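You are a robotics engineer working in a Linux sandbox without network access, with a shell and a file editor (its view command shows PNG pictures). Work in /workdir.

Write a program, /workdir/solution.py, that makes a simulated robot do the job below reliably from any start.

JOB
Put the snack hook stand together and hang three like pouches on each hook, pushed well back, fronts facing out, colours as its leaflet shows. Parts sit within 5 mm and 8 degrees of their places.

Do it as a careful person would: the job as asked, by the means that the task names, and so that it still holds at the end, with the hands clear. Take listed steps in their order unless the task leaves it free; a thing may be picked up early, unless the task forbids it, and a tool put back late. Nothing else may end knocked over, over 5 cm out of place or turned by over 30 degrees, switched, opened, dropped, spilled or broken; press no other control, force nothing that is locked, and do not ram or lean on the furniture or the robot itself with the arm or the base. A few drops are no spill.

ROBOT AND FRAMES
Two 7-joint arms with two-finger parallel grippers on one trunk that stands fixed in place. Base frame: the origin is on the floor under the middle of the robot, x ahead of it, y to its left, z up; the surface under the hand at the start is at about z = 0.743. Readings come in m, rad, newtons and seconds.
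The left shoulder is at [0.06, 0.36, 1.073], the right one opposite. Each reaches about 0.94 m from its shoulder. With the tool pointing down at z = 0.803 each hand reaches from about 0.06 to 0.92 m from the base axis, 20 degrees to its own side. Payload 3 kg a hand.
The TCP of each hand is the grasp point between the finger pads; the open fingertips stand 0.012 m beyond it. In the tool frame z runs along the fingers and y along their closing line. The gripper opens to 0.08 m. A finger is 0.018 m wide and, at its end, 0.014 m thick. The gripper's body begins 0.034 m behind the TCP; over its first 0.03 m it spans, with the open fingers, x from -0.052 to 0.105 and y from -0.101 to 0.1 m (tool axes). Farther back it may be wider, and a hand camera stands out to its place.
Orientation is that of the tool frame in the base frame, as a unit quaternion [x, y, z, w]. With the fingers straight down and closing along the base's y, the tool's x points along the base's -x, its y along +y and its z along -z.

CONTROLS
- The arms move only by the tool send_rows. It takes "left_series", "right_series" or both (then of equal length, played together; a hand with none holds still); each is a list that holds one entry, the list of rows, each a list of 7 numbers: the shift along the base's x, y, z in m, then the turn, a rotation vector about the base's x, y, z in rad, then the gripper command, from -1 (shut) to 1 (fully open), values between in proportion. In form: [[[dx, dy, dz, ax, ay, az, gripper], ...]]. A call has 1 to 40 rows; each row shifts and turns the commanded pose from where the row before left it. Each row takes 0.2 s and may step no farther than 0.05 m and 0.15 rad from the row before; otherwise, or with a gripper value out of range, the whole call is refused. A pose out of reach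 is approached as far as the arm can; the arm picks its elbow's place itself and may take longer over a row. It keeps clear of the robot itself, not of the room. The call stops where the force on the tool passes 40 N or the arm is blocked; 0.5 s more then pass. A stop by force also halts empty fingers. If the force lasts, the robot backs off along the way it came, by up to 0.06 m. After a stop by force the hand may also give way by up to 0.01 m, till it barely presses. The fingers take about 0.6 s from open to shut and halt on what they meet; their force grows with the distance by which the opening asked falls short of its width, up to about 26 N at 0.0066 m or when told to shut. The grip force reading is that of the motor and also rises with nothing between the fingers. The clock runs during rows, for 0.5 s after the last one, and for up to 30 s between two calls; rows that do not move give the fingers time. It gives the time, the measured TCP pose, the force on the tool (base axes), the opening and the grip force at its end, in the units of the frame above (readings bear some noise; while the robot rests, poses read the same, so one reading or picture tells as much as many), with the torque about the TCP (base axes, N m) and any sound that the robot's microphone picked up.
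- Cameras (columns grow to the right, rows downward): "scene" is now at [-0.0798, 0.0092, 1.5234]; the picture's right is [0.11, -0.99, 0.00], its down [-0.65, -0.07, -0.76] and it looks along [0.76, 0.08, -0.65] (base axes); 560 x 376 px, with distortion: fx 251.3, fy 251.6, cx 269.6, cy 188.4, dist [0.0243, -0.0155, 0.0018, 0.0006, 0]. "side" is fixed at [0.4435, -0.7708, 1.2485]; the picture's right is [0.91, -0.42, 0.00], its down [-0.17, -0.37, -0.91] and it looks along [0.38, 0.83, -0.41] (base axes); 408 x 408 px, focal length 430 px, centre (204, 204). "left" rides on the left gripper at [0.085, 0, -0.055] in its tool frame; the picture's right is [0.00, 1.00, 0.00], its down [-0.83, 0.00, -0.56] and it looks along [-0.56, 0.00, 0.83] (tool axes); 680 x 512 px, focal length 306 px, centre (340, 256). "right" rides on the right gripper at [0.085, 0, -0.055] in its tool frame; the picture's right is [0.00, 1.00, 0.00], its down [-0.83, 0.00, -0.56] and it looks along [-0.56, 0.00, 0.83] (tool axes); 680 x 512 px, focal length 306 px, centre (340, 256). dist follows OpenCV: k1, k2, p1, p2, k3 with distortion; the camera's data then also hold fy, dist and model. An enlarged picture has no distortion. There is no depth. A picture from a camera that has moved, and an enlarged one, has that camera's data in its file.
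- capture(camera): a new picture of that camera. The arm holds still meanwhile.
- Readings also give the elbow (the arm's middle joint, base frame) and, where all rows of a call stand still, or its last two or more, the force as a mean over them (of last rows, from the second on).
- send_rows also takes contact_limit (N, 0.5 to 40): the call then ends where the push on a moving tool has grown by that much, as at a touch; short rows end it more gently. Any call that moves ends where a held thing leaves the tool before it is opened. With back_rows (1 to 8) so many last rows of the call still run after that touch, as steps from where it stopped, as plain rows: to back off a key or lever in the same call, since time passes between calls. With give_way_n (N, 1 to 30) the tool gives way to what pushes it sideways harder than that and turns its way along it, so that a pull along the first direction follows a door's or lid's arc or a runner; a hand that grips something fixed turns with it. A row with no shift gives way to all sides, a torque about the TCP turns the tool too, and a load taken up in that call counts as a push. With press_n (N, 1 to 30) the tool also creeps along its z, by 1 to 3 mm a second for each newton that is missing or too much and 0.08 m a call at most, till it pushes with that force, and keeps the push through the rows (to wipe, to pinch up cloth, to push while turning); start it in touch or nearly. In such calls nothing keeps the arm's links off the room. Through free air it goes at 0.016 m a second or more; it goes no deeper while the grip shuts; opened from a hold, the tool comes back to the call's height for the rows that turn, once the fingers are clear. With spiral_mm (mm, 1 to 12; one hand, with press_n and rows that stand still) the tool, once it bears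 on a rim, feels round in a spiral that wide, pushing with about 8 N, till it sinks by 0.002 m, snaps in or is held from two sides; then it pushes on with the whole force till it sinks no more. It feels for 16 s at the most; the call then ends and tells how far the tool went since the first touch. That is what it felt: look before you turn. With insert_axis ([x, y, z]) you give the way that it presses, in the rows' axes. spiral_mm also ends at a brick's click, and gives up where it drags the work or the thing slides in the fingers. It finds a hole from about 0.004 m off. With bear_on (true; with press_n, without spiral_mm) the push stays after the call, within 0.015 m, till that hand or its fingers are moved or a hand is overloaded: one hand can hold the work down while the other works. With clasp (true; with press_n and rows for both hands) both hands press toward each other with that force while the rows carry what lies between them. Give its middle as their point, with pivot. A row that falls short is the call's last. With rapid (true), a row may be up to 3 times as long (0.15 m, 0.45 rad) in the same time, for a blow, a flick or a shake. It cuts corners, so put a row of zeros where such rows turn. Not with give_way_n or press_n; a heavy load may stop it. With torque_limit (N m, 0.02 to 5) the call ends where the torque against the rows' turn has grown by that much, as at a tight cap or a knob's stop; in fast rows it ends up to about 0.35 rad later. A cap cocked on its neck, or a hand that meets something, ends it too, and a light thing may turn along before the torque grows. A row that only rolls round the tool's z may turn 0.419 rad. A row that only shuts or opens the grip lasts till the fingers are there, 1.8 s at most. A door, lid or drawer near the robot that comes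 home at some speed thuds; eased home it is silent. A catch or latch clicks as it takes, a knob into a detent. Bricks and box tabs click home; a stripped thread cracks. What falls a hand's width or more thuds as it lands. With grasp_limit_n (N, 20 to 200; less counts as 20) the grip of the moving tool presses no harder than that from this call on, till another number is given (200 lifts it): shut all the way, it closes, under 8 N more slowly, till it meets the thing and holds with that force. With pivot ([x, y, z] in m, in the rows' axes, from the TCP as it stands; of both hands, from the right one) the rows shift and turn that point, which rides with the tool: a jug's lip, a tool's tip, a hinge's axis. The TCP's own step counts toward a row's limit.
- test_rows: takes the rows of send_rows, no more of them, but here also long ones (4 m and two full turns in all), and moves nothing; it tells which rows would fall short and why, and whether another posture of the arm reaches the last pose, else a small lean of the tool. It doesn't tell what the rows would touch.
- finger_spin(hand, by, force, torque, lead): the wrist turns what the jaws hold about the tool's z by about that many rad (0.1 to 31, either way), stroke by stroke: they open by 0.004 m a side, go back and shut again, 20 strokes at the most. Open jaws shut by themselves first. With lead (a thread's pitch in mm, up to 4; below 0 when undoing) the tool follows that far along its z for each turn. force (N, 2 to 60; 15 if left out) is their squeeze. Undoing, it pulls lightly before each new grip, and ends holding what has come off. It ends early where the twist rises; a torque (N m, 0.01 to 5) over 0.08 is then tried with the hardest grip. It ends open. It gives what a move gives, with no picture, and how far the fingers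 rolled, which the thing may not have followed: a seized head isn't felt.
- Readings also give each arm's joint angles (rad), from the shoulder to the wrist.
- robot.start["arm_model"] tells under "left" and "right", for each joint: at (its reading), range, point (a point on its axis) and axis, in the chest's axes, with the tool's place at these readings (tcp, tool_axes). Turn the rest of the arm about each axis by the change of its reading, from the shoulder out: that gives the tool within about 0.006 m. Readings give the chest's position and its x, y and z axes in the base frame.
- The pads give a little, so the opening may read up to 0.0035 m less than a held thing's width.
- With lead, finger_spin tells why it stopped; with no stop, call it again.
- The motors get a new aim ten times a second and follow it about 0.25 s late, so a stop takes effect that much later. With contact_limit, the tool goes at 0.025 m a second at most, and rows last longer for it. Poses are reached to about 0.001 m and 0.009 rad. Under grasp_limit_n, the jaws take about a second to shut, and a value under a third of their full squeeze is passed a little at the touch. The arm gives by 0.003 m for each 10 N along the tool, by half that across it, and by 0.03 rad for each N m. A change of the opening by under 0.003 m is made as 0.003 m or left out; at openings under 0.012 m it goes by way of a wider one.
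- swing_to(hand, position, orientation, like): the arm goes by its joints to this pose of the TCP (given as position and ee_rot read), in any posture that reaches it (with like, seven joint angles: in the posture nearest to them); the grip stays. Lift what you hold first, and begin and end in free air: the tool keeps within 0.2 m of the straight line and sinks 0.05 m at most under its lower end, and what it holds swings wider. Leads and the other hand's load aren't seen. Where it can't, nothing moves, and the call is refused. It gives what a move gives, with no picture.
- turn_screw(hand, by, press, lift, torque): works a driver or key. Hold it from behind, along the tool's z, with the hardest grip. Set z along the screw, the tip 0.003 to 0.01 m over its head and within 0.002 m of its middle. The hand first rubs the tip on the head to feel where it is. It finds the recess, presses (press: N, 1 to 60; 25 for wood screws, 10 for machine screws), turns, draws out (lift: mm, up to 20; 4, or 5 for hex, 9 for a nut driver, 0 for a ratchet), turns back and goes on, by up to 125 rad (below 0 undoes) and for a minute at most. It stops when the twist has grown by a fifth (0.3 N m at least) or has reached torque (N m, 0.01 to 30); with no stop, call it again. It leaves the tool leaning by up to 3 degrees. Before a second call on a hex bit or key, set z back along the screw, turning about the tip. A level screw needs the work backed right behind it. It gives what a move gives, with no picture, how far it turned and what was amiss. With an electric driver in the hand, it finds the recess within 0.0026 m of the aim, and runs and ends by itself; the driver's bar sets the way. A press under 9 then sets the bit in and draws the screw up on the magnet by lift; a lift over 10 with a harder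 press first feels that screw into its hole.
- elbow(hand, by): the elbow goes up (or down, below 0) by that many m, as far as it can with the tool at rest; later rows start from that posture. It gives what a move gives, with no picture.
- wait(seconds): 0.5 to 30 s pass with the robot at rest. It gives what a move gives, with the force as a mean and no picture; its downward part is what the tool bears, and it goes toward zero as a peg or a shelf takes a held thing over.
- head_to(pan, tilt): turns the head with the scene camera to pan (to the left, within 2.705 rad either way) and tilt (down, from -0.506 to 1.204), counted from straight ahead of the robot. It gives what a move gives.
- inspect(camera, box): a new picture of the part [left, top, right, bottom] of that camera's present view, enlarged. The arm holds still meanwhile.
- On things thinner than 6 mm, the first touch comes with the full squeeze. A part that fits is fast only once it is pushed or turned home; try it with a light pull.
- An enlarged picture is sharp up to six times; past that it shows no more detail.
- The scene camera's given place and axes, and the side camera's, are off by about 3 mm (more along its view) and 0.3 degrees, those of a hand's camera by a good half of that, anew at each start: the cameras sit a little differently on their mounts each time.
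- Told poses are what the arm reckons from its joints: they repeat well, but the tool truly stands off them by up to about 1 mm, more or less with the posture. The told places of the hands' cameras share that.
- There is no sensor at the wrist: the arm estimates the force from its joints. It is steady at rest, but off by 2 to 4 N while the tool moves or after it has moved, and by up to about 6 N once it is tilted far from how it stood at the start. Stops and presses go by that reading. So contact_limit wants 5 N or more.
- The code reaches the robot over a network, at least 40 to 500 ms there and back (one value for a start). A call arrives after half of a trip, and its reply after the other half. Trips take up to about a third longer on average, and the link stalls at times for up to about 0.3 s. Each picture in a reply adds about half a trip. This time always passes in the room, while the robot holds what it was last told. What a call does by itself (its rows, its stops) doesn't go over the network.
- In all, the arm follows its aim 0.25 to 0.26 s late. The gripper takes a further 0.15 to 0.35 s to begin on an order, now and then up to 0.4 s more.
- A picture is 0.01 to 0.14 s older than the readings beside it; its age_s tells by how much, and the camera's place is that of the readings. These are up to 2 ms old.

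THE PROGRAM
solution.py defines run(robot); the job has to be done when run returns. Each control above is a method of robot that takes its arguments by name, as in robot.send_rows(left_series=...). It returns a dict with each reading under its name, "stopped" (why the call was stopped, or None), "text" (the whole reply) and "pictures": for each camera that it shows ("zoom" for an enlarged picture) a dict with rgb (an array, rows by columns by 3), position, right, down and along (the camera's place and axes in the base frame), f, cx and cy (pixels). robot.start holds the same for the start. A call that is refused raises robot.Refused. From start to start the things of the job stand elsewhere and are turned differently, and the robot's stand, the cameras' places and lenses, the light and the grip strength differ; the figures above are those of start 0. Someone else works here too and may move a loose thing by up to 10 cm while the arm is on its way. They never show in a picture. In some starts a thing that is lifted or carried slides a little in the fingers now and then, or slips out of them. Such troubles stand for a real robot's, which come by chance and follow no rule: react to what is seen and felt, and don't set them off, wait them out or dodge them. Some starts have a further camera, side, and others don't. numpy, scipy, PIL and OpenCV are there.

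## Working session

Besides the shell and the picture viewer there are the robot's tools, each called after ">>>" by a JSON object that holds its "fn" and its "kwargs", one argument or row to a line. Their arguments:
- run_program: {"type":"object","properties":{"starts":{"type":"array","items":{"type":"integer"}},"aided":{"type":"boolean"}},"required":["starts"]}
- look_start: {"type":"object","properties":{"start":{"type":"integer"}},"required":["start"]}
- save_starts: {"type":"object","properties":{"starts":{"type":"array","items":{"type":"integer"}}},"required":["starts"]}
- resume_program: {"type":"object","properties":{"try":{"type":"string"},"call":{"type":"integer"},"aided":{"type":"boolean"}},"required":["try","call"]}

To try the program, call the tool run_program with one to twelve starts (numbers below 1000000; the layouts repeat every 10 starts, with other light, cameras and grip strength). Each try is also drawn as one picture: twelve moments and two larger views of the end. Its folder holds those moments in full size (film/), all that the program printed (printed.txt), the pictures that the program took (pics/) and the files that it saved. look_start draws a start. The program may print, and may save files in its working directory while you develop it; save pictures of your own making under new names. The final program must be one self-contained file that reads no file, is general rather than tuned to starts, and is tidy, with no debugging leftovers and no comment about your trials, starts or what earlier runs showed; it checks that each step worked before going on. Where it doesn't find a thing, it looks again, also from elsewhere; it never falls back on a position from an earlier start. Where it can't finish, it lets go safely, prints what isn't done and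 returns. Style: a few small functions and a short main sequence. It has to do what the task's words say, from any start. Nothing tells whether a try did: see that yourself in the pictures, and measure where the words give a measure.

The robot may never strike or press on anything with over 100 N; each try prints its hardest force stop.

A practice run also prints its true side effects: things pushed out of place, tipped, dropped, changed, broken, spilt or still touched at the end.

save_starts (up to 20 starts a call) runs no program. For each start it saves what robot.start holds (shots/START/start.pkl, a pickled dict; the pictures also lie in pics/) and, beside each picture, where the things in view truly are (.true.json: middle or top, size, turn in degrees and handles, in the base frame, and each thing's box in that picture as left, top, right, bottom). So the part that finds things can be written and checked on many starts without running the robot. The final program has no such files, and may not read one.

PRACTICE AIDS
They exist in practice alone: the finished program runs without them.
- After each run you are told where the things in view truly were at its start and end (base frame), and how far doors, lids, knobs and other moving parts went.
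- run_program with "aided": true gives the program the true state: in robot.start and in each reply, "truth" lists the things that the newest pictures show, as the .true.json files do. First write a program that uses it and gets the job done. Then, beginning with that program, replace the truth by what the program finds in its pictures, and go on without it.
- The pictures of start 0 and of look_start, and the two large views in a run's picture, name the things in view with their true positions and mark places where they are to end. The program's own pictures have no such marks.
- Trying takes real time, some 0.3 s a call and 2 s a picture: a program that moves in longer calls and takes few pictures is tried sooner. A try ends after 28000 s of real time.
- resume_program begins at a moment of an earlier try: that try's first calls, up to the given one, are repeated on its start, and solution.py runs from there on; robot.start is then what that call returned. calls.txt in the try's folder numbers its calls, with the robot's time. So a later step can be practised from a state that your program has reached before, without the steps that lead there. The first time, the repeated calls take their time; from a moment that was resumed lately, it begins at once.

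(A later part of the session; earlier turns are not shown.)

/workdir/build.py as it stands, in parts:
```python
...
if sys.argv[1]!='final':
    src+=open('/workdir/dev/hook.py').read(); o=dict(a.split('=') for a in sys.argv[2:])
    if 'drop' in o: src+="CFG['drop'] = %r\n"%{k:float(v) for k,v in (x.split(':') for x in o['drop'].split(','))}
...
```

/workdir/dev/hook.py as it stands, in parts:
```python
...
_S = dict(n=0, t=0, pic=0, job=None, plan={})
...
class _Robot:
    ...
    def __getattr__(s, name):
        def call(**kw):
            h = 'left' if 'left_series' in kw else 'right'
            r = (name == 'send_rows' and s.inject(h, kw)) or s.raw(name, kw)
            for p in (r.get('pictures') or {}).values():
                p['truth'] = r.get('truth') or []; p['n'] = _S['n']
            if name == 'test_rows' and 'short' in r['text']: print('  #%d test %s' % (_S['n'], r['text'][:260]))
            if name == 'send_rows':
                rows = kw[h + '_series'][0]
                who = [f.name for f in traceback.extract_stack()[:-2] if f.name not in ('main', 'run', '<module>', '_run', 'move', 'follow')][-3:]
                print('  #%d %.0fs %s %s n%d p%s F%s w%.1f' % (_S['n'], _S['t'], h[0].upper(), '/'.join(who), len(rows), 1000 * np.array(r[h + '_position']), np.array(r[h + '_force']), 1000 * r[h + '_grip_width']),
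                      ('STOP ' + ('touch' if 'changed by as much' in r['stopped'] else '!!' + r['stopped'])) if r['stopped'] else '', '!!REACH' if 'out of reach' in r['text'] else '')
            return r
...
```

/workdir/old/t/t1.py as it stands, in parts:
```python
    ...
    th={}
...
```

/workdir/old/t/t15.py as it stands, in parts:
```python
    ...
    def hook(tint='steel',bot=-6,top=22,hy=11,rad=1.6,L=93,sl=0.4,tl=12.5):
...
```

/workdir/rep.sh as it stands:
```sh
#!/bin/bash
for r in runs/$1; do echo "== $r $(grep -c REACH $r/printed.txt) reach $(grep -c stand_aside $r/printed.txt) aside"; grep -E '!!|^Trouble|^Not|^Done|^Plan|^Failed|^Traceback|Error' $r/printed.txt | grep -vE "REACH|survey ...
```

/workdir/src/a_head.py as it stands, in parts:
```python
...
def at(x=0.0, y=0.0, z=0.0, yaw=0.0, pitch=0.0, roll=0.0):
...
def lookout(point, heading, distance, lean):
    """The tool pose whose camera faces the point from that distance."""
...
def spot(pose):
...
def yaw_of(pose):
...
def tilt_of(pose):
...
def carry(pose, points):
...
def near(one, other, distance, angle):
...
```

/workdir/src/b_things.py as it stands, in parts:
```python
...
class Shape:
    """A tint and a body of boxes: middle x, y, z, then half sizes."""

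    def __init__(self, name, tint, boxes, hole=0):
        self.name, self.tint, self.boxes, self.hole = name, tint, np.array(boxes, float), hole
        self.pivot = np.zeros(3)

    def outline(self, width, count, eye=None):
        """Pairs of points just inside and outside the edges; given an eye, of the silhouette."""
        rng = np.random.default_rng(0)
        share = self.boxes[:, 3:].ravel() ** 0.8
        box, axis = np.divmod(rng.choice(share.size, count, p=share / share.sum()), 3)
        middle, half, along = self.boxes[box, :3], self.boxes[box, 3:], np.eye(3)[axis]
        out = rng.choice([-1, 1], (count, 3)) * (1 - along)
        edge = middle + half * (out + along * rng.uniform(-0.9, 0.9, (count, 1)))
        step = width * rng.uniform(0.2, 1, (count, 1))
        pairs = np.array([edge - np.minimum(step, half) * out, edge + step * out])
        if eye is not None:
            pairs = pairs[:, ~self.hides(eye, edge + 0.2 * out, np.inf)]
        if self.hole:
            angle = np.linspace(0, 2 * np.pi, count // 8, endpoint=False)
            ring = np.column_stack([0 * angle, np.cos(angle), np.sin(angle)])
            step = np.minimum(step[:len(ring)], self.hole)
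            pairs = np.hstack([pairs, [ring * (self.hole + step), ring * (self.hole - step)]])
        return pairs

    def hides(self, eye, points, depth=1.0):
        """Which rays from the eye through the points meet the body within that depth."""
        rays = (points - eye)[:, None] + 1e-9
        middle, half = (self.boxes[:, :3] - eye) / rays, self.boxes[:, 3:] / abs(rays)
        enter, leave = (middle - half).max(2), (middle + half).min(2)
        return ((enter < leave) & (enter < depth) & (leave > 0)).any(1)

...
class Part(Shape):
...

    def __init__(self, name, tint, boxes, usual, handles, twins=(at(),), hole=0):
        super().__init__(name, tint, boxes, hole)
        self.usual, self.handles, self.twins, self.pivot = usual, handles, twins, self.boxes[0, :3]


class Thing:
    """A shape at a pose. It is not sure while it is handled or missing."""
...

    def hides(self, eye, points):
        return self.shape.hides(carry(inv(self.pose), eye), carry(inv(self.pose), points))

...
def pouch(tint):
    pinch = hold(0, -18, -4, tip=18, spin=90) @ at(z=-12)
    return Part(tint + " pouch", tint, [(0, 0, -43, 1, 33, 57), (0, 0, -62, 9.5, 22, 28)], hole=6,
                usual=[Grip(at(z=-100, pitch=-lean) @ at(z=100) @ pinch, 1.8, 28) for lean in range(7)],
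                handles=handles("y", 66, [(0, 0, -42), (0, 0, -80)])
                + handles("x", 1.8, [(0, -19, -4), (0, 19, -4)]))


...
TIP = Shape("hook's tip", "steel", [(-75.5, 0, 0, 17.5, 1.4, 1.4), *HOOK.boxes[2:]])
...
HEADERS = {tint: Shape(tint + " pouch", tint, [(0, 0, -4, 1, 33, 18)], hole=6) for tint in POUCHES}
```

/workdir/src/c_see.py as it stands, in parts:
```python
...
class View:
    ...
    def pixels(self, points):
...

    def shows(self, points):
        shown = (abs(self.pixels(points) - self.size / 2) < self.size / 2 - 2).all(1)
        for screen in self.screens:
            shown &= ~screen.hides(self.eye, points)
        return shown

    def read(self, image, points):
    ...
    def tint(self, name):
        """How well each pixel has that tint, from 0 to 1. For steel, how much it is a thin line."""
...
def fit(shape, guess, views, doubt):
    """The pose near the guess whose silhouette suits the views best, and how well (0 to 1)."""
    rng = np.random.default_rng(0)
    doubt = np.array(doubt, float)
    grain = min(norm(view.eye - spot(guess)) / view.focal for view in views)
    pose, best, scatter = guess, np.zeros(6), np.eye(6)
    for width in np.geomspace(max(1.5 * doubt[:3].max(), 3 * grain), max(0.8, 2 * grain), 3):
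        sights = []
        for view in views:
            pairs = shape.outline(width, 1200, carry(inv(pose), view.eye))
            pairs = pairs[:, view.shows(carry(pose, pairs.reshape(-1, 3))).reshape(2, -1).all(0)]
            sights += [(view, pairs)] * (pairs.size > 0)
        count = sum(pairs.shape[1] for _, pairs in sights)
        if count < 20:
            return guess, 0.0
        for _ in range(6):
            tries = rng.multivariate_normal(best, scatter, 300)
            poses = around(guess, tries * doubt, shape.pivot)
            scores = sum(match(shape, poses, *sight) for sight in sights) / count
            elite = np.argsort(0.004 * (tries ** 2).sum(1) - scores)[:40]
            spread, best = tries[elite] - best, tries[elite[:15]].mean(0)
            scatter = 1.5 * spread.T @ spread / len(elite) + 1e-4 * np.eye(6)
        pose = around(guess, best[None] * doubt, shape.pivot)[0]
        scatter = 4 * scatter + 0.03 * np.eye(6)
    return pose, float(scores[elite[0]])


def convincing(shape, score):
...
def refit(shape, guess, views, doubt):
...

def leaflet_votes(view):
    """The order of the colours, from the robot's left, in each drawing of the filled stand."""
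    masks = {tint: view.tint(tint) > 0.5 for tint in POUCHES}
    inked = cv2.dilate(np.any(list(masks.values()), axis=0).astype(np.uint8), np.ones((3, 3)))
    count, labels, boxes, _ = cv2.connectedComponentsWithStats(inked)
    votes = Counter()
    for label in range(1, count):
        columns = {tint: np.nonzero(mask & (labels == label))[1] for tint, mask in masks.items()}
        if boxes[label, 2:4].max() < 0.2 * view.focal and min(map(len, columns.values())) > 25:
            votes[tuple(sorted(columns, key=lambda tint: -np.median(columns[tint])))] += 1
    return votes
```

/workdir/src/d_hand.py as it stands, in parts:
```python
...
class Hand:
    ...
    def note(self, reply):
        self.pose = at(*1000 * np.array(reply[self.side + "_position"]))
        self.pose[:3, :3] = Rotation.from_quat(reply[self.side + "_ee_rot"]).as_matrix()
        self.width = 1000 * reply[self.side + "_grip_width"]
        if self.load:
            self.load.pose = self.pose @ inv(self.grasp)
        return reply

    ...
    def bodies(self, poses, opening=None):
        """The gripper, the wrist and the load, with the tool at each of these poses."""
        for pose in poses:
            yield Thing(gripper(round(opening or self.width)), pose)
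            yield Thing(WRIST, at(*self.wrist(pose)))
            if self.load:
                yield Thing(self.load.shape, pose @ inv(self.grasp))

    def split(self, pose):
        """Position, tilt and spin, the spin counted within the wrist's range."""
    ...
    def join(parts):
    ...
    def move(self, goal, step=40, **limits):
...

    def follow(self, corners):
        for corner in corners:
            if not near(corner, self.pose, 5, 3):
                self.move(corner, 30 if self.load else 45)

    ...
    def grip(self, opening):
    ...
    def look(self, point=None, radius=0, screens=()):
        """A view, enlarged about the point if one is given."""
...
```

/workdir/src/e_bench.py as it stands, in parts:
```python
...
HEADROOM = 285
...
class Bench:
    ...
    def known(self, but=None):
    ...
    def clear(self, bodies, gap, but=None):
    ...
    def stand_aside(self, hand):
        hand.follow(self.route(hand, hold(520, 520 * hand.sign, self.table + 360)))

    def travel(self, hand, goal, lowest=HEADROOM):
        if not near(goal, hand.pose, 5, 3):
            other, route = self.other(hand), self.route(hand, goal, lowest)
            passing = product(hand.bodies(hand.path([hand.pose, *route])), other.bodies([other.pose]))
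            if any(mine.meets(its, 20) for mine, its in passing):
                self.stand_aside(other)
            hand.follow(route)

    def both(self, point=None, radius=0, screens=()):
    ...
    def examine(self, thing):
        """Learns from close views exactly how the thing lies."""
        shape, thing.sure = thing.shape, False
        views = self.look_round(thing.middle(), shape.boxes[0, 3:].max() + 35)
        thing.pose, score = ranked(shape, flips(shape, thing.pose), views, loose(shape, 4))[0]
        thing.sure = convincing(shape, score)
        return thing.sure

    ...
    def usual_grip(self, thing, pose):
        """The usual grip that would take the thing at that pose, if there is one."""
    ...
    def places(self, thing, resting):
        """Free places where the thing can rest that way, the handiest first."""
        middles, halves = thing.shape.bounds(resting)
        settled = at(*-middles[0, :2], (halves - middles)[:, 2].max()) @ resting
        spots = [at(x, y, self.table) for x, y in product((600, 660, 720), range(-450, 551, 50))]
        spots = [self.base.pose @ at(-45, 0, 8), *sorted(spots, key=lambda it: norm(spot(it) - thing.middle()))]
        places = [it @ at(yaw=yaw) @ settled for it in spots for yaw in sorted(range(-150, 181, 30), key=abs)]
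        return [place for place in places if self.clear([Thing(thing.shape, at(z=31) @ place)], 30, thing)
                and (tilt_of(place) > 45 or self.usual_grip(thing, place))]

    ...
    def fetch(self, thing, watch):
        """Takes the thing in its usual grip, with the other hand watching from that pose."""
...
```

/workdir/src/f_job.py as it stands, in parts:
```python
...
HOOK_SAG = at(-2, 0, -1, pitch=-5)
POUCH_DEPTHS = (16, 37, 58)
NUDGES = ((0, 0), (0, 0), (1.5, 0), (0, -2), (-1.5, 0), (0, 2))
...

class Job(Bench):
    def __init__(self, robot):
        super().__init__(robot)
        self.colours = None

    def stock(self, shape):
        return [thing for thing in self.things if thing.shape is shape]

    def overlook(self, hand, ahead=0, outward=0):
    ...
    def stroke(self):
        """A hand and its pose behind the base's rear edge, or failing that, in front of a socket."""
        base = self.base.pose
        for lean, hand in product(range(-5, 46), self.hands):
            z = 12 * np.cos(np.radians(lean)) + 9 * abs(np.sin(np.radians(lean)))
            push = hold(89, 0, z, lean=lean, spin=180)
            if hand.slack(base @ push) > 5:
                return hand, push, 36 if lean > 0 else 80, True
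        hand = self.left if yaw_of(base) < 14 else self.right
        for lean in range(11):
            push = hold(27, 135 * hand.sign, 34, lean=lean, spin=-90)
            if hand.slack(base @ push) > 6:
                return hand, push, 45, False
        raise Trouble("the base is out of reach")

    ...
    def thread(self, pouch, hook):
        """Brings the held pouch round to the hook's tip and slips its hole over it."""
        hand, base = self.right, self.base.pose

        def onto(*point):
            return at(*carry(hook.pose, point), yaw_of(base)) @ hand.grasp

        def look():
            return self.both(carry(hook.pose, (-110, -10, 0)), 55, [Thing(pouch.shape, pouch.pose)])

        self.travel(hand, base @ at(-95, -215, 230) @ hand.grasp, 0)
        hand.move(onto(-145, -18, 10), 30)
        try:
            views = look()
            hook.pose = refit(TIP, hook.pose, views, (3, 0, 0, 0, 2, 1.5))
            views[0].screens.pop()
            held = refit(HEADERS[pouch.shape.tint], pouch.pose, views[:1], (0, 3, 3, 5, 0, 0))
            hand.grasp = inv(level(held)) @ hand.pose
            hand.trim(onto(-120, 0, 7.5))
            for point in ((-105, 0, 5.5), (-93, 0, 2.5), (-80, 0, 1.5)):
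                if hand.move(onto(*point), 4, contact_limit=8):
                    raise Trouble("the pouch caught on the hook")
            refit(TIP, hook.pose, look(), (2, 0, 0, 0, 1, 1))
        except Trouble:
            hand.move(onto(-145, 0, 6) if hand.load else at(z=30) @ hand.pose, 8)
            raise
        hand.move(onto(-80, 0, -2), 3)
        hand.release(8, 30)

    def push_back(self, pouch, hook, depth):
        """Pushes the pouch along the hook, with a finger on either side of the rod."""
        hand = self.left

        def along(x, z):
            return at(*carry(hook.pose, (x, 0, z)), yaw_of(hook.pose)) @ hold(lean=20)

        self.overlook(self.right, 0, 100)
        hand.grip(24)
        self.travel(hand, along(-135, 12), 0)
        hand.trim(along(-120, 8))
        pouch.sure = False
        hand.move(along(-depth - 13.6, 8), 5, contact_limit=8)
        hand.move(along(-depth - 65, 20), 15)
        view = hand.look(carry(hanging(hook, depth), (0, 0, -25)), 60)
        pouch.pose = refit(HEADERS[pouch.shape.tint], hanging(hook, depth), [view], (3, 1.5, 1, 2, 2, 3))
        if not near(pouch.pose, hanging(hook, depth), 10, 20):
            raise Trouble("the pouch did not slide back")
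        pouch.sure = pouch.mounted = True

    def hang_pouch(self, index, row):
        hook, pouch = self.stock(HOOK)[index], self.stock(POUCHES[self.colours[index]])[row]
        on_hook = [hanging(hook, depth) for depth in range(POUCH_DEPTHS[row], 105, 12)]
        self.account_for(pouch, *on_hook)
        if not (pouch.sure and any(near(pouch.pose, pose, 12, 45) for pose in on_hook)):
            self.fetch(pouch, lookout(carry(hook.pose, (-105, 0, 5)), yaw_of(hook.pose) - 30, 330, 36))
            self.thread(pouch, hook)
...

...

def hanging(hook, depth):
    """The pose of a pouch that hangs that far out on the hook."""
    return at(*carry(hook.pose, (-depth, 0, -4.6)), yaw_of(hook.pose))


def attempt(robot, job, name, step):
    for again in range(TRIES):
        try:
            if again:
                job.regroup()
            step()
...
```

View /workdir/v/a.png

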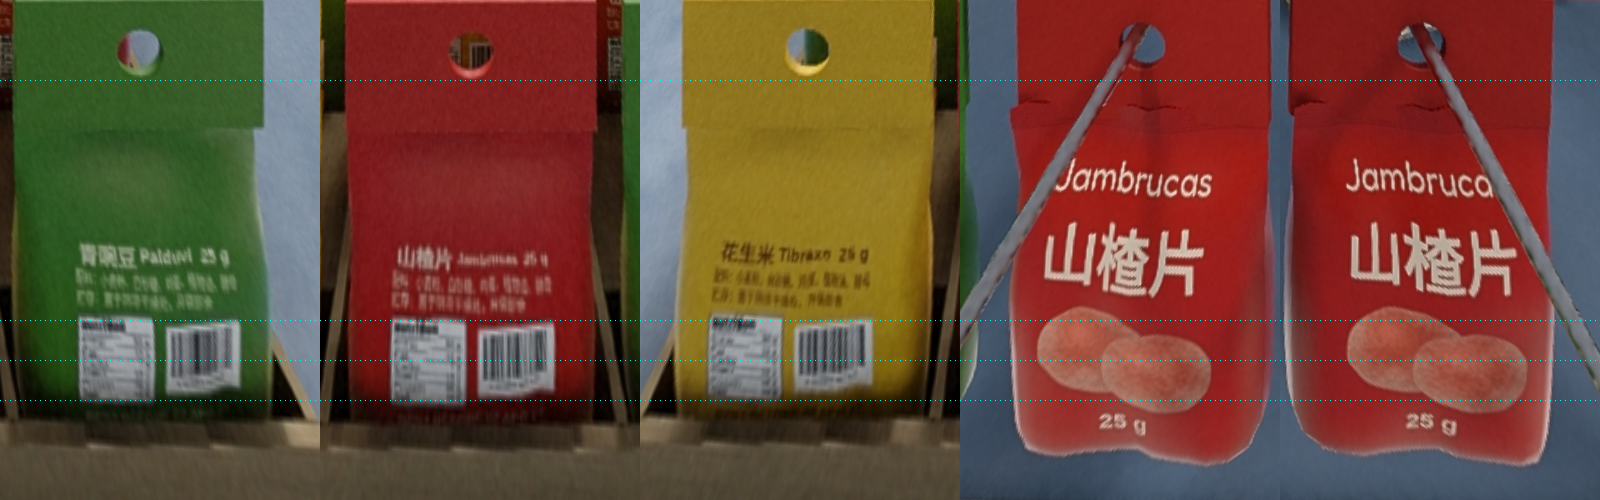

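```bash
cd /workdir; cat > ed.py <<'E'
def sub(f,a,b,n=1):
    import glob
    p=glob.glob('/workdir/src/%s*.py'%f)[0] if len(f)==1 else '/workdir/'+f
    s=open(p).read(); assert s.count(a)>=1 and (n==0 or s.count(a)==n),(f,a[:60],s.count(a)); open(p,'w').write(s.replace(a,b))
E
python - <<'E'
from ed import sub
sub('b','''    """A tint and a body of boxes: middle x, y, z, then half sizes."""

    def __init__(self, name, tint, boxes, hole=0):
        self.name, self.tint, self.boxes, self.hole = name, tint, np.array(boxes, float), hole
        self.pivot = np.zeros(3)
''','''    """A tint and a body of boxes: middle x, y, z, then half sizes. Bulges are boxes without edges."""

    def __init__(self, name, tint, boxes, hole=0, bulges=()):
        self.name, self.tint, self.hole, self.edged = name, tint, hole, len(boxes)
        self.boxes, self.pivot = np.array([*boxes, *bulges], float), np.zeros(3)
''')
sub('b',"share = self.boxes[:, 3:].ravel() ** 0.8","share = self.boxes[:self.edged, 3:].ravel() ** 0.8")
sub('b',"""twins=(at(),), hole=0):
        super().__init__(name, tint, boxes, hole)""","""twins=(at(),), **details):
        super().__init__(name, tint, boxes, **details)""")
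sub('b',"[(0, 0, -43, 1, 33, 57), (0, 0, -62, 9.5, 22, 28)], hole=6,","[(0, 0, -43, 1, 33, 57)], hole=6, bulges=[(0, 0, -62, 9.5, 20, 25)],")
sub('b',"""    def hides(self, eye, points):
        return self.shape.hides(carry(inv(self.pose), eye), carry(inv(self.pose), points))""","""    def hides(self, eye, points, depth):
        return self.shape.hides(carry(inv(self.pose), eye), carry(inv(self.pose), points), depth)""")
sub('c',"""    def shows(self, points):
        shown = (abs(self.pixels(points) - self.size / 2) < self.size / 2 - 2).all(1)
        for screen in self.screens:
            shown &= ~screen.hides(self.eye, points)
""","""    def shows(self, points, tint="any"):
        \"\"\"Which points are in plain view, and not in front of a screen of that tint.\"\"\"
        shown = (abs(self.pixels(points) - self.size / 2) < self.size / 2 - 2).all(1)
        for screen in self.screens:
            shown &= ~screen.hides(self.eye, points, np.inf if screen.shape.tint == tint else 1)
""")
sub('b',"def hides(self, eye, points, depth=1.0):","def hides(self, eye, points, depth):")
sub('c',"pairs = pairs[:, view.shows(carry(pose, pairs.reshape(-1, 3))).reshape(2, -1).all(0)]","pairs = pairs[:, view.shows(carry(pose, pairs[0])) & view.shows(carry(pose, pairs[1]), shape.tint)]")
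sub('c','''def leaflet_votes''','''def right_way_round(pose, views):
    """A pouch's pose, turned so that the face with the white labels is its back."""
    view = max(views, key=lambda view: abs(carry(inv(pose), view.eye)[0]))
    side = np.sign(carry(inv(pose), view.eye)[0])
    patch = carry(pose, [list(product([8 * side], range(-16, 17), range(-75, -64)))])
    colours = view.read(view.rgb, patch)[0] + 0.02
    labelled = np.median(colours.min(1) / colours.max(1)) > 0.75
    return pose if labelled == (side > 0) else pose @ at(yaw=180)


def leaflet_votes''')
sub('e',"""        thing.sure = convincing(shape, score)
""","""        if shape.hole:
            thing.pose = right_way_round(thing.pose, views)
        thing.sure = convincing(shape, score)
""")
sub('d','''        """The gripper, the wrist and the load, with the tool at each of these poses."""''','''        """The hand at each of these poses: as it is, or empty and with that opening."""''')
sub('d',"""            if self.load:
                yield""","""            if self.load and not opening:
                yield""")
sub('d',"""        self.width = 1000 * reply[self.side + "_grip_width"]
""","""        self.width = 1000 * reply[self.side + "_grip_width"]
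        self.twisted = abs(reply[self.side + "_joint angles"][2]) > 0.9
""")
sub('d','''    def follow(self''','''    def untwist(self):
        """Swings the elbow back on top, which has wandered sideways over many moves."""
        self.note(self.robot.swing_to(hand=self.side, position=(spot(self.pose) / 1000).tolist(),
                                      orientation=[0, 1, 0, 0], like=[0, 0, 0, 2, 0, 1, 0]))

    def follow(self''')
sub('e',"""self.table + 360)))

    def travel(self, hand, goal, lowest=HEADROOM):
        if not near(goal, hand.pose, 5, 3):
""","""self.table + 360)))
        if hand.twisted and not hand.load:
            hand.untwist()

    def travel(self, hand, goal, lowest=HEADROOM):
        if not near(goal, hand.pose, 5, 3):
            if hand.twisted and not hand.load:
                self.stand_aside(hand)
""")
sub('e',"""        return [place for place in places if self.clear([Thing(thing.shape, at(z=31) @ place)], 30, thing)
                and (tilt_of(place) > 45 or self.usual_grip(thing, place))]""","""        lying = tilt_of(resting) > 45
        gap = 35 if lying else 15
        return [place for place in places if self.clear([Thing(thing.shape, at(z=gap + 1) @ place)], gap, thing)
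                and (lying or self.usual_grip(thing, place))]""")
sub('f',"POUCH_DEPTHS = (16, 37, 58)","POUCH_DEPTHS = (17, 39, 61)")
sub('f',"""        hand, base = self.right, self.base.pose

        def onto(*point):
            return at(*carry(hook.pose, point), yaw_of(base)) @ hand.grasp
""","""        hand, base, rod = self.right, self.base.pose, hook.pose

        def onto(*point):
            return at(*carry(rod, point), yaw_of(base)) @ hand.grasp
""")
sub('f',"self.both(carry(hook.pose, (-110, -10, 0))","self.both(carry(rod, (-110, -10, 0))")
sub('f',"hook.pose = refit(TIP, hook.pose, views, (3, 0, 0, 0, 2, 1.5))","rod = refit(TIP, rod, views, (3, 0, 0, 0, 2, 1.5))")
sub('f',"refit(TIP, hook.pose, look(),","refit(TIP, rod, look(),")
sub('f',"""        self.overlook(self.right, 0, 100)
        hand.grip(24)""","""        self.travel(self.right, lookout(spot(place), yaw_of(place) + 55, 450, 15))
        hand.grip(24)""")
sub('f',"""        hand = self.left

        def along(x, z):
            return at(*carry(hook.pose, (x, 0, z)), yaw_of(hook.pose))""","""        hand, place = self.left, hanging(hook, depth)

        def along(x, z):
            return at(*carry(hook.pose, (x, 0, z)), yaw_of(place))""")
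sub('f',"""        hand.move(along(-depth - 65, 20), 15)
        view = hand.look(carry(hanging(hook, depth), (0, 0, -25)), 60)
        pouch.pose = refit(HEADERS[pouch.shape.tint], hanging(hook, depth), [view], (3, 1.5, 1, 2, 2, 3))
        if not near(pouch.pose, hanging(hook, depth), 10, 20):""","""        hand.move(along(-depth - 65, 35), 15)
        self.travel(hand, tip_watch(hook), 0)
        views = self.both(carry(place, pouch.shape.pivot), 85, self.known())
        pouch.pose = refit(pouch.shape, place, views, (2.5, 2, 1.5, 2, 2, 3))
        if not near(pouch.pose, place, 11, 20):""")
sub('f',"self.fetch(pouch, lookout(carry(hook.pose, (-105, 0, 5)), yaw_of(hook.pose) - 30, 330, 36))","self.fetch(pouch, tip_watch(hook))")
sub('f','''def hanging(hook, depth):
    """The pose of a pouch that hangs that far out on the hook."""
    return at(*carry(hook.pose, (-depth, 0, -4.6)), yaw_of(hook.pose))


''','')
sub('f','''class Job(Bench):''','''def hanging(hook, depth):
    """The pose of a pouch that hangs that far out on the hook."""
    return at(*carry(hook.pose, (-depth, 0, -4.6)), yaw_of(hook.pose))


def tip_watch(hook):
    return lookout(carry(hook.pose, (-105, 0, 5)), yaw_of(hook.pose) - 30, 330, 36)


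class Job(Bench):''')
sub('dev/hook.py',"""n%d p%s F%s w%.1f' % (_S['n'], _S['t'], h[0].upper(), '/'.join(who), len(rows), 1000 * np.array(r[h + '_position']), np.array(r[h + '_force']), 1000 * r[h + '_grip_width']),""",
"""n%d p%s F%s w%.1f J%s' % (_S['n'], _S['t'], h[0].upper(), '/'.join(who), len(rows), 1000 * np.array(r[h + '_position']), np.array(r[h + '_force']), 1000 * r[h + '_grip_width'], np.array(r[h + '_joint angles'])),""")
sub('dev/hook.py',"""'!!REACH' if 'out of reach' in r['text'] else '')""","""'!!REACH ' + r['text'].split('as far as the arm can:')[1].split('\\n')[0][:150] if 'out of reach' in r['text'] else '')
            if name == 'swing_to': print('  #%d untwist' % _S['n'], kw['hand'])""")
sub('rep.sh',"aside\";","aside $(grep -c untwist $r/printed.txt) untwist\";")
sub('rep.sh',"REACH|survey base|search base","REACH|survey base|RANK.* search |register base 0.[012]")
E
python t1.py | cut -c1-100 | sed -n 4p; python build.py dev
```

```text
1247 linesTraceback (most recent call last):
  File "/workdir/t1.py", line 18, in <module>
    j=layout(s); t0=time.time(); u=j.stock(UPRIGHT); bar,=j.stock(BAR)
  File "/workdir/t1.py", line 9, in layout
    j=Job(FakeRobot()); j.base.pose=P('base',(0,0,-19))[0]; j.table=j.base.pose[2,3]
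  File "<string>", line 804, in __init__
  File "<string>", line 582, in __init__
  File "<string>", line 420, in __init__
  File "<string>", line 426, in note
KeyError: 'left_joint angles'
```

>>> {"fn": "run_program", "kwargs": {
  "starts": [41,43,48,34],
  "aided": true
}}

```text
start 41: the program ran to its end; ended at 1205 s after 670 calls; force stops 1, the hardest at 42 N; side effects: none; picture: runs/029_start41/film.png
truly, at the start (base frame, m): hook stand base middle [0.783, 0.034, 0.759], turned -93.0 degrees; square upright middle [0.74, 0.528, 0.852], turned -64.0 degrees; square upright middle [0.767, 0.474, 0.852], turned -64.0 degrees; cross bar middle [0.923, 0.383, 0.756], turned -68.0 degrees; display hook middle [0.765, 0.353, 0.774], turned -121.0 degrees; pea snack pouch middle [0.745, -0.285, 0.801], turned -101.0 degrees; pea snack pouch middle [0.785, -0.368, 0.801], turned -101.0 degrees; pea snack pouch middle [0.868, -0.236, 0.801], turned -101.0 degrees; display hook middle [0.739, 0.31, 0.774], turned -121.0 degrees; haw sweet pouch middle [0.731, -0.357, 0.801], turned -101.0 degrees; haw sweet pouch middle [0.814, -0.225, 0.801], turned -101.0 degrees; haw sweet pouch middle [0.853, -0.307, 0.801], turned -101.0 degrees; display hook middle [0.713, 0.267, 0.774], turned -121.0 degrees; peanut snack pouch middle [0.76, -0.214, 0.801], turned -101.0 degrees; peanut snack pouch middle [0.799, -0.296, 0.801], turned -101.0 degrees; peanut snack pouch middle [0.839, -0.379, 0.801], turned -101.0 degrees
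truly, at the end (base frame, m): hook stand base middle [0.731, 0.037, 0.759], turned -92.0 degrees; square upright middle [0.783, 0.171, 0.849], turned -92.0 degrees; square upright middle [0.773, -0.099, 0.849], turned -92.0 degrees; cross bar middle [0.775, 0.036, 0.941], turned -92.0 degrees; display hook middle [0.728, 0.118, 0.935], turned -92.0 degrees; pea snack pouch middle [0.759, 0.117, 0.883], turned -92.0 degrees; pea snack pouch middle [0.741, 0.118, 0.881], turned -92.0 degrees; pea snack pouch middle [0.722, 0.117, 0.879], turned -92.0 degrees; display hook middle [0.726, 0.037, 0.935], turned -92.0 degrees; haw sweet pouch middle [0.757, 0.036, 0.883], turned -92.0 degrees; haw sweet pouch middle [0.739, 0.038, 0.882], turned -92.0 degrees; haw sweet pouch middle [0.858, -0.286, 0.795], turned -86.0 degrees; display hook middle [0.723, -0.043, 0.935], turned -92.0 degrees; peanut snack pouch middle [0.754, -0.044, 0.884], turned -92.0 degrees; peanut snack pouch middle [0.737, -0.043, 0.882], turned -92.0 degrees; peanut snack pouch middle [0.602, -0.242, 0.797], turned -89.0 degrees

start 43: the program ran to its end; ended at 568 s after 302 calls; force stops 0; side effects: none; picture: runs/029_start43/film.png
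truly, at the start (base frame, m): hook stand base middle [0.815, 0.141, 0.761], turned -82.0 degrees; square upright middle [0.657, 0.586, 0.854], turned -111.0 degrees; square upright middle [0.636, 0.53, 0.854], turned -111.0 degrees; cross bar middle [0.947, 0.402, 0.758], turned -101.0 degrees; display hook middle [0.579, 0.415, 0.775], turned -72.0 degrees; pea snack pouch middle [0.694, -0.189, 0.803], turned -73.0 degrees; pea snack pouch middle [0.768, -0.243, 0.803], turned -73.0 degrees; pea snack pouch middle [0.779, -0.087, 0.803], turned -73.0 degrees; display hook middle [0.594, 0.368, 0.775], turned -72.0 degrees; haw sweet pouch middle [0.715, -0.259, 0.803], turned -73.0 degrees; haw sweet pouch middle [0.726, -0.103, 0.803], turned -73.0 degrees; haw sweet pouch middle [0.8, -0.157, 0.803], turned -73.0 degrees; display hook middle [0.61, 0.32, 0.775], turned -72.0 degrees; peanut snack pouch middle [0.673, -0.119, 0.803], turned -73.0 degrees; peanut snack pouch middle [0.747, -0.173, 0.803], turned -73.0 degrees; peanut snack pouch middle [0.821, -0.227, 0.803], turned -73.0 degrees
truly, at the end (base frame, m): hook stand base middle [0.723, 0.13, 0.761], turned -82.0 degrees; square upright middle [0.753, 0.271, 0.85], turned -82.0 degrees; square upright middle [0.791, 0.003, 0.85], turned -82.0 degrees; cross bar middle [0.772, 0.137, 0.942], turned -82.0 degrees; display hook middle [0.711, 0.21, 0.94], turned -82.0 degrees; pea snack pouch middle [0.694, -0.189, 0.803], turned -73.0 degrees; pea snack pouch middle [0.768, -0.243, 0.803], turned -73.0 degrees; pea snack pouch middle [0.779, -0.087, 0.803], turned -73.0 degrees; display hook middle [0.663, 0.219, 0.762], turned -74.0 degrees; haw sweet pouch middle [0.715, -0.259, 0.803],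 turned -73.0 degrees; haw sweet pouch middle [0.726, -0.103, 0.803], turned -73.0 degrees; haw sweet pouch middle [0.8, -0.157, 0.803], turned -73.0 degrees; display hook middle [0.609, 0.32, 0.775], turned -72.0 degrees; peanut snack pouch middle [0.673, -0.119, 0.803], turned -73.0 degrees; peanut snack pouch middle [0.747, -0.173, 0.803], turned -73.0 degrees; peanut snack pouch middle [0.821, -0.227, 0.803], turned -73.0 degrees

start 48: the program ran to its end; ended at 1028 s after 664 calls; force stops 0; side effects: none; picture: runs/029_start48/film.png
truly, at the start (base frame, m): hook stand base middle [0.793, -0.021, 0.766], turned -82.0 degrees; square upright middle [0.651, 0.46, 0.859], turned -106.0 degrees; square upright middle [0.635, 0.403, 0.859], turned -106.0 degrees; cross bar middle [0.794, 0.347, 0.763], turned -97.0 degrees; display hook middle [0.669, 0.317, 0.78], turned -93.0 degrees; pea snack pouch middle [0.712, -0.341, 0.808], turned -77.0 degrees; pea snack pouch middle [0.782, -0.4, 0.808], turned -77.0 degrees; pea snack pouch middle [0.803, -0.245, 0.808], turned -77.0 degrees; display hook middle [0.667, 0.267, 0.78], turned -93.0 degrees; haw sweet pouch middle [0.729, -0.412, 0.808], turned -77.0 degrees; haw sweet pouch middle [0.75, -0.258, 0.808], turned -77.0 degrees; haw sweet pouch middle [0.819, -0.316, 0.808], turned -77.0 degrees; display hook middle [0.665, 0.217, 0.78], turned -93.0 degrees; peanut snack pouch middle [0.696, -0.27, 0.808], turned -77.0 degrees; peanut snack pouch middle [0.766, -0.329, 0.808], turned -77.0 degrees; peanut snack pouch middle [0.836, -0.388, 0.808], turned -77.0 degrees
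truly, at the end (base frame, m): hook stand base middle [0.66, -0.044, 0.766], turned -88.0 degrees; square upright middle [0.702, 0.092, 0.855], turned -88.0 degrees; square upright middle [0.713, -0.177, 0.855], turned -88.0 degrees; cross bar middle [0.705, -0.043, 0.947], turned -88.0 degrees; display hook middle [0.652, 0.035, 0.941], turned -88.0 degrees; pea snack pouch middle [0.683, 0.037, 0.89], turned -88.0 degrees; pea snack pouch middle [0.666, 0.035, 0.888], turned -88.0 degrees; pea snack pouch middle [0.644, 0.034, 0.885], turned -87.0 degrees; display hook middle [0.655, -0.045, 0.941], turned -88.0 degrees; haw sweet pouch middle [0.687, -0.042, 0.89], turned -87.0 degrees; haw sweet pouch middle [0.669, -0.044, 0.888], turned -88.0 degrees; haw sweet pouch middle [0.649, -0.045, 0.885], turned -88.0 degrees; display hook middle [0.658, -0.125, 0.941], turned -88.0 degrees; peanut snack pouch middle [0.69, -0.123, 0.89], turned -88.0 degrees; peanut snack pouch middle [0.672, -0.125, 0.888], turned -87.0 degrees; peanut snack pouch middle [0.653, -0.124, 0.885], turned -87.0 degrees

start 34: the program ran to its end; ended at 1059 s after 740 calls; force stops 0; side effects: none; picture: runs/029_start34/film.png
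truly, at the start (base frame, m): hook stand base middle [0.808, 0.138, 0.768], turned -90.0 degrees; square upright middle [0.734, 0.606, 0.861], turned -108.0 degrees; square upright middle [0.716, 0.549, 0.861], turned -108.0 degrees; cross bar middle [0.846, 0.477, 0.765], turned -81.0 degrees; display hook middle [0.671, 0.454, 0.782], turned -82.0 degrees; pea snack pouch middle [0.657, -0.177, 0.81], turned -88.0 degrees; pea snack pouch middle [0.715, -0.248, 0.81], turned -88.0 degrees; pea snack pouch middle [0.765, -0.101, 0.81], turned -88.0 degrees; display hook middle [0.678, 0.405, 0.782], turned -82.0 degrees; haw sweet pouch middle [0.66, -0.25, 0.81], turned -88.0 degrees; haw sweet pouch middle [0.71, -0.103, 0.81], turned -88.0 degrees; haw sweet pouch middle [0.767, -0.174, 0.81], turned -88.0 degrees; display hook middle [0.685, 0.355, 0.782], turned -82.0 degrees; peanut snack pouch middle [0.655, -0.104, 0.81], turned -88.0 degrees; peanut snack pouch middle [0.712, -0.176, 0.81], turned -88.0 degrees; peanut snack pouch middle [0.77, -0.247, 0.81], turned -88.0 degrees
truly, at the end (base frame, m): hook stand base middle [0.717, 0.133, 0.768], turned -82.0 degrees; square upright middle [0.746, 0.274, 0.857], turned -82.0 degrees; square upright middle [0.782, 0.006, 0.857], turned -82.0 degrees; cross bar middle [0.761, 0.139, 0.949], turned -82.0 degrees; display hook middle [0.701, 0.212, 0.943], turned -82.0 degrees; pea snack pouch middle [0.731, 0.218, 0.892], turned -82.0 degrees; pea snack pouch middle [0.714, 0.214, 0.89], turned -82.0 degrees; pea snack pouch middle [0.694, 0.212, 0.887], turned -82.0 degrees; display hook middle [0.712, 0.132, 0.943], turned -82.0 degrees; haw sweet pouch middle [0.743, 0.139, 0.892], turned -82.0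 degrees; haw sweet pouch middle [0.725, 0.135, 0.89], turned -82.0 degrees; haw sweet pouch middle [0.705, 0.132, 0.887], turned -82.0 degrees; display hook middle [0.723, 0.054, 0.943], turned -82.0 degrees; peanut snack pouch middle [0.757, 0.061, 0.892], turned -82.0 degrees; peanut snack pouch middle [0.737, 0.057, 0.89], turned -82.0 degrees; peanut snack pouch middle [0.716, 0.052, 0.887], turned -82.0 degrees
```

```bash
cd /workdir && ls && wc -l src/*.py && cat rep.sh && cat src/a_head.py src/b_things.py
```

```text
build.py
dev
ed.py
ev.py
fl.sh
mont.py
old
pics
pr.sh
rep.sh
runs
shots
show.py
solution.py
src
start0
t1.py
t2.py
v
   67 src/a_head.py
  134 src/b_things.py
  208 src/c_see.py
  160 src/d_hand.py
  211 src/e_bench.py
  332 src/f_job.py
 1112 total
#!/bin/bash
for r in runs/$1; do echo "== $r $(grep -c REACH $r/printed.txt) reach $(grep -c stand_aside $r/printed.txt) aside $(grep -c untwist $r/printed.txt) untwist"; grep -E '!!|^Trouble|^Not|^Done|^Plan|^Failed|^Traceback|Error' $r/printed.txt | grep -vE "REACH|survey base|RANK.* search |register base 0.[012]" | sed -E '/^(FIT|RANK)/s/ at \[[^]]*\]( d \[[^]]*\])?//; s/  */ /g; s/\[ /[/g; s/\(the readings are.*//; s/; the commanded pose.*//; s/ F\[.*INJECTED.*/ INJ/' | grep -v "slipped out" | cut -c1-${2:-150}; done
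"""Builds the snack hook stand and hangs three like pouches on each of its hooks.

Lengths are in mm and angles in degrees. A pose is a 4 x 4 matrix in the base frame.
A thing's own x axis points away from the robot, its y to the left and its z up.
"""
from collections import Counter, namedtuple
from functools import cache, partial
from itertools import product

import cv2
import numpy as np
from numpy.linalg import inv, norm
from scipy.spatial.transform import Rotation


class Trouble(Exception):
    """A step did not work."""


# ---------------------------------------------------------------- poses

def at(x=0.0, y=0.0, z=0.0, yaw=0.0, pitch=0.0, roll=0.0):
    pose = np.eye(4)
    if yaw or pitch or roll:
        pose[:3, :3] = Rotation.from_euler("ZYX", [yaw, pitch, roll], degrees=True).as_matrix()
    pose[:3, 3] = x, y, z
    return pose


def hold(x=0.0, y=0.0, z=0.0, lean=0.0, tip=0.0, spin=0.0):
    """A tool pointing down. Lean brings its wrist toward the robot, tip to the right;
    spin swings its camera from the robot's side round to the right."""
    return at(x, y, z, pitch=-lean, roll=tip) @ at(yaw=spin, pitch=180)


def lookout(point, heading, distance, lean):
    """The tool pose whose camera faces the point from that distance."""
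    return at(*point, yaw=heading) @ hold(lean=lean) @ at(0.562 * distance - 85, 0, 55 - 0.827 * distance)


def spot(pose):
    return pose[:3, 3]


def yaw_of(pose):
    return np.degrees(np.arctan2(-pose[0, 1], pose[1, 1]))


def tilt_of(pose):
    return np.degrees(np.arccos(np.clip(pose[2, 2], -1, 1)))


def level(pose):
    return at(*spot(pose), yaw_of(pose))


def carry(pose, points):
    return np.asarray(points) @ pose[:3, :3].T + spot(pose)


def turn_between(start, end):
    return Rotation.from_matrix(end[:3, :3] @ start[:3, :3].T).as_rotvec()


def near(one, other, distance, angle):
    return (norm(spot(one) - spot(other)) <= distance
            and np.degrees(norm(turn_between(one, other))) <= angle)


# ---------------------------------------------------------------- things

Grip = namedtuple("Grip", "pose width opening")


class Shape:
    """A tint and a body of boxes: middle x, y, z, then half sizes. Bulges are boxes without edges."""

    def __init__(self, name, tint, boxes, hole=0, bulges=()):
        self.name, self.tint, self.hole, self.edged = name, tint, hole, len(boxes)
        self.boxes, self.pivot = np.array([*boxes, *bulges], float), np.zeros(3)

    def outline(self, width, count, eye=None):
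        """Pairs of points just inside and outside the edges; given an eye, of the silhouette."""
        rng = np.random.default_rng(0)
        share = self.boxes[:self.edged, 3:].ravel() ** 0.8
        box, axis = np.divmod(rng.choice(share.size, count, p=share / share.sum()), 3)
        middle, half, along = self.boxes[box, :3], self.boxes[box, 3:], np.eye(3)[axis]
        out = rng.choice([-1, 1], (count, 3)) * (1 - along)
        edge = middle + half * (out + along * rng.uniform(-0.9, 0.9, (count, 1)))
        step = width * rng.uniform(0.2, 1, (count, 1))
        pairs = np.array([edge - np.minimum(step, half) * out, edge + step * out])
        if eye is not None:
            pairs = pairs[:, ~self.hides(eye, edge + 0.2 * out, np.inf)]
        if self.hole:
            angle = np.linspace(0, 2 * np.pi, count // 8, endpoint=False)
            ring = np.column_stack([0 * angle, np.cos(angle), np.sin(angle)])
            step = np.minimum(step[:len(ring)], self.hole)
            pairs = np.hstack([pairs, [ring * (self.hole + step), ring * (self.hole - step)]])
        return pairs

    def hides(self, eye, points, depth):
        """Which rays from the eye through the points meet the body within that depth."""
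        rays = (points - eye)[:, None] + 1e-9
        middle, half = (self.boxes[:, :3] - eye) / rays, self.boxes[:, 3:] / abs(rays)
        enter, leave = (middle - half).max(2), (middle + half).min(2)
        return ((enter < leave) & (enter < depth) & (leave > 0)).any(1)

    def bounds(self, pose):
        """Middles and half sizes of the upright boxes that enclose its boxes at that pose."""
        return carry(pose, self.boxes[:, :3]), self.boxes[:, 3:] @ abs(pose[:3, :3]).T


class Part(Shape):
    """A shape that gets picked up: by a usual grip where it stands, by a handle where it has
    fallen. Its first box is the main one, and its twins are the moves that leave it the same."""

    def __init__(self, name, tint, boxes, usual, handles, twins=(at(),), **details):
        super().__init__(name, tint, boxes, **details)
        self.usual, self.handles, self.twins, self.pivot = usual, handles, twins, self.boxes[0, :3]


class Thing:
    """A shape at a pose. It is not sure while it is handled or missing."""

    def __init__(self, shape, pose):
        self.shape, self.pose, self.home = shape, pose, pose
        self.sure, self.mounted = True, False

    def middle(self):
        return carry(self.pose, self.shape.pivot)

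    def twins(self):
        return sorted((self.pose @ twin for twin in self.shape.twins), key=lambda pose: -pose[0, 0])

    def hides(self, eye, points, depth):
        return self.shape.hides(carry(inv(self.pose), eye), carry(inv(self.pose), points), depth)

    def apart(self, other, gap):
        middle, half = other.shape.bounds(inv(self.pose) @ other.pose)
        boxes = self.shape.boxes[:, None]
        return (abs(boxes[..., :3] - middle) > boxes[..., 3:] + half + gap).any(2)

    def meets(self, other, gap):
        apart = self.apart(other, gap)
        return not (apart.all() or (apart | other.apart(self, gap).T).all())


@cache
def gripper(opening):
    fingers = [(0, side * (opening / 2 + y), z, half_x, half_y, half_z) for side in (-1, 1)
               for y, z, half_x, half_y, half_z in ((7, 2.5, 9, 7, 9.5), (18, -21, 11, 10, 14))]
    body = [(0, 0, -70, 21, 102, 36), (-41, 0, -65, 11, 30, 17), (0, 0, -185, 50, 50, 79)]
    camera = [(91, 0, -67, 17, 16, 17), (50, 0, -80, 30, 16, 10)]
    return Shape("gripper", None, fingers + body + camera)


def pads(opening):
    return Shape("finger pad", "black",
                 [(0.2, side * (opening / 2 + 5), 2.55, 8.85, 4.67, 7.45) for side in (-1, 1)])


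def handles(axis, width, points):
    """The grips from all round that close along that axis on one of the points."""
    return [Grip(at(*point, 90 * (axis == "x")) @ hold(lean=lean, spin=spin), width, min(width + 22, 80))
            for point, lean, spin in product(points, range(-180, 180, 9), (0, 180))]


def pouch(tint):
    pinch = hold(0, -18, -4, tip=18, spin=90) @ at(z=-12)
    return Part(tint + " pouch", tint, [(0, 0, -43, 1, 33, 57)], hole=6, bulges=[(0, 0, -62, 9.5, 20, 25)],
                usual=[Grip(at(z=-100, pitch=-lean) @ at(z=100) @ pinch, 1.8, 28) for lean in range(7)],
                handles=handles("y", 66, [(0, 0, -42), (0, 0, -80)])
                + handles("x", 1.8, [(0, -19, -4), (0, 19, -4)]))


SOCKETS = (-135, 135)
SEATS = (80, 0, -80)
TABLE = Shape("table", None, [(800, 0, -50, 2000, 2000, 50)])
WRIST = Shape("wrist", None, [(0, 0, 0, 60, 60, 60)])
HOLDER = Shape("holder", "wood", [(0, 0, 6, 35, 60, 6)] + [(0, y, 24, 14, 14, 12) for y in (-30, 30)])
REST = Shape("hook rest", "wood", [(-20, 0, 4, 40, 75, 4), (0, 0, 26, 2.5, 75, 19)])
CARTON = Shape("carton", "wood", [(0, 0, -90, 70, 114, 14)])
BASE = Shape("base", "grey", [(0, 0, 4, 75, 150, 4)] + [(50, y, 23, 11.5, 11.5, 15) for y in SOCKETS])
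POSTS = Shape("pair of uprights", "black", [(50, y, 123, 8, 8, 85) for y in SOCKETS])
UPRIGHT = Part("upright", "black", [(0, 0, 100, 8, 8, 100)],
               usual=[Grip(hold(z=188, lean=25), 16, 36)],
               handles=handles("y", 16, [(0, 0, 180)]),
               twins=[at(0, 0, z, yaw, 0, roll) for yaw in (0, 90, 180, 270) for z, roll in ((0, 0), (200, 180))])
BAR = Part("cross bar", "red", [(0, 0, 14.1, 2.5, 124, 11.9)]
           + [(0, y, 13.75, 11.5, 11.5, 13.75) for y in SOCKETS]
           + [(0, y + lug, 29, 2.5, 1.5, 3) for y in SEATS for lug in (-15, 15)],
           usual=[Grip(hold(z=22, tip=-5, spin=-90), 4.8, 30)],
           handles=handles("y", 34.6, [(0, 0, 32)]) + handles("y", 23, [(9, y, 14) for y in SOCKETS]),
           twins=[at(), at(yaw=180)])
HOOK = Part("hook", "steel", [(-49.5, 0, 0, 44, 1.4, 1.4), (0, 0, 8, 5.75, 11, 14)]
            + [(-93 - x, 0, 0.4 * x, 1.25, 1.3, 1.3) for x in np.arange(1.25, 12, 2.5)],
            usual=[Grip(hold(z=23, tip=-20, spin=-90), 11.3, 30)],
            handles=handles("x", 11.3, [(0, 0, 19), (0, -14, 4), (0, 14, 4)]))
TIP = Shape("hook's tip", "steel", [(-75.5, 0, 0, 17.5, 1.4, 1.4), *HOOK.boxes[2:]])
POUCHES = {tint: pouch(tint) for tint in ("green", "red", "yellow")}
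HEADERS = {tint: Shape(tint + " pouch", tint, [(0, 0, -4, 1, 33, 18)], hole=6) for tint in POUCHES}
```

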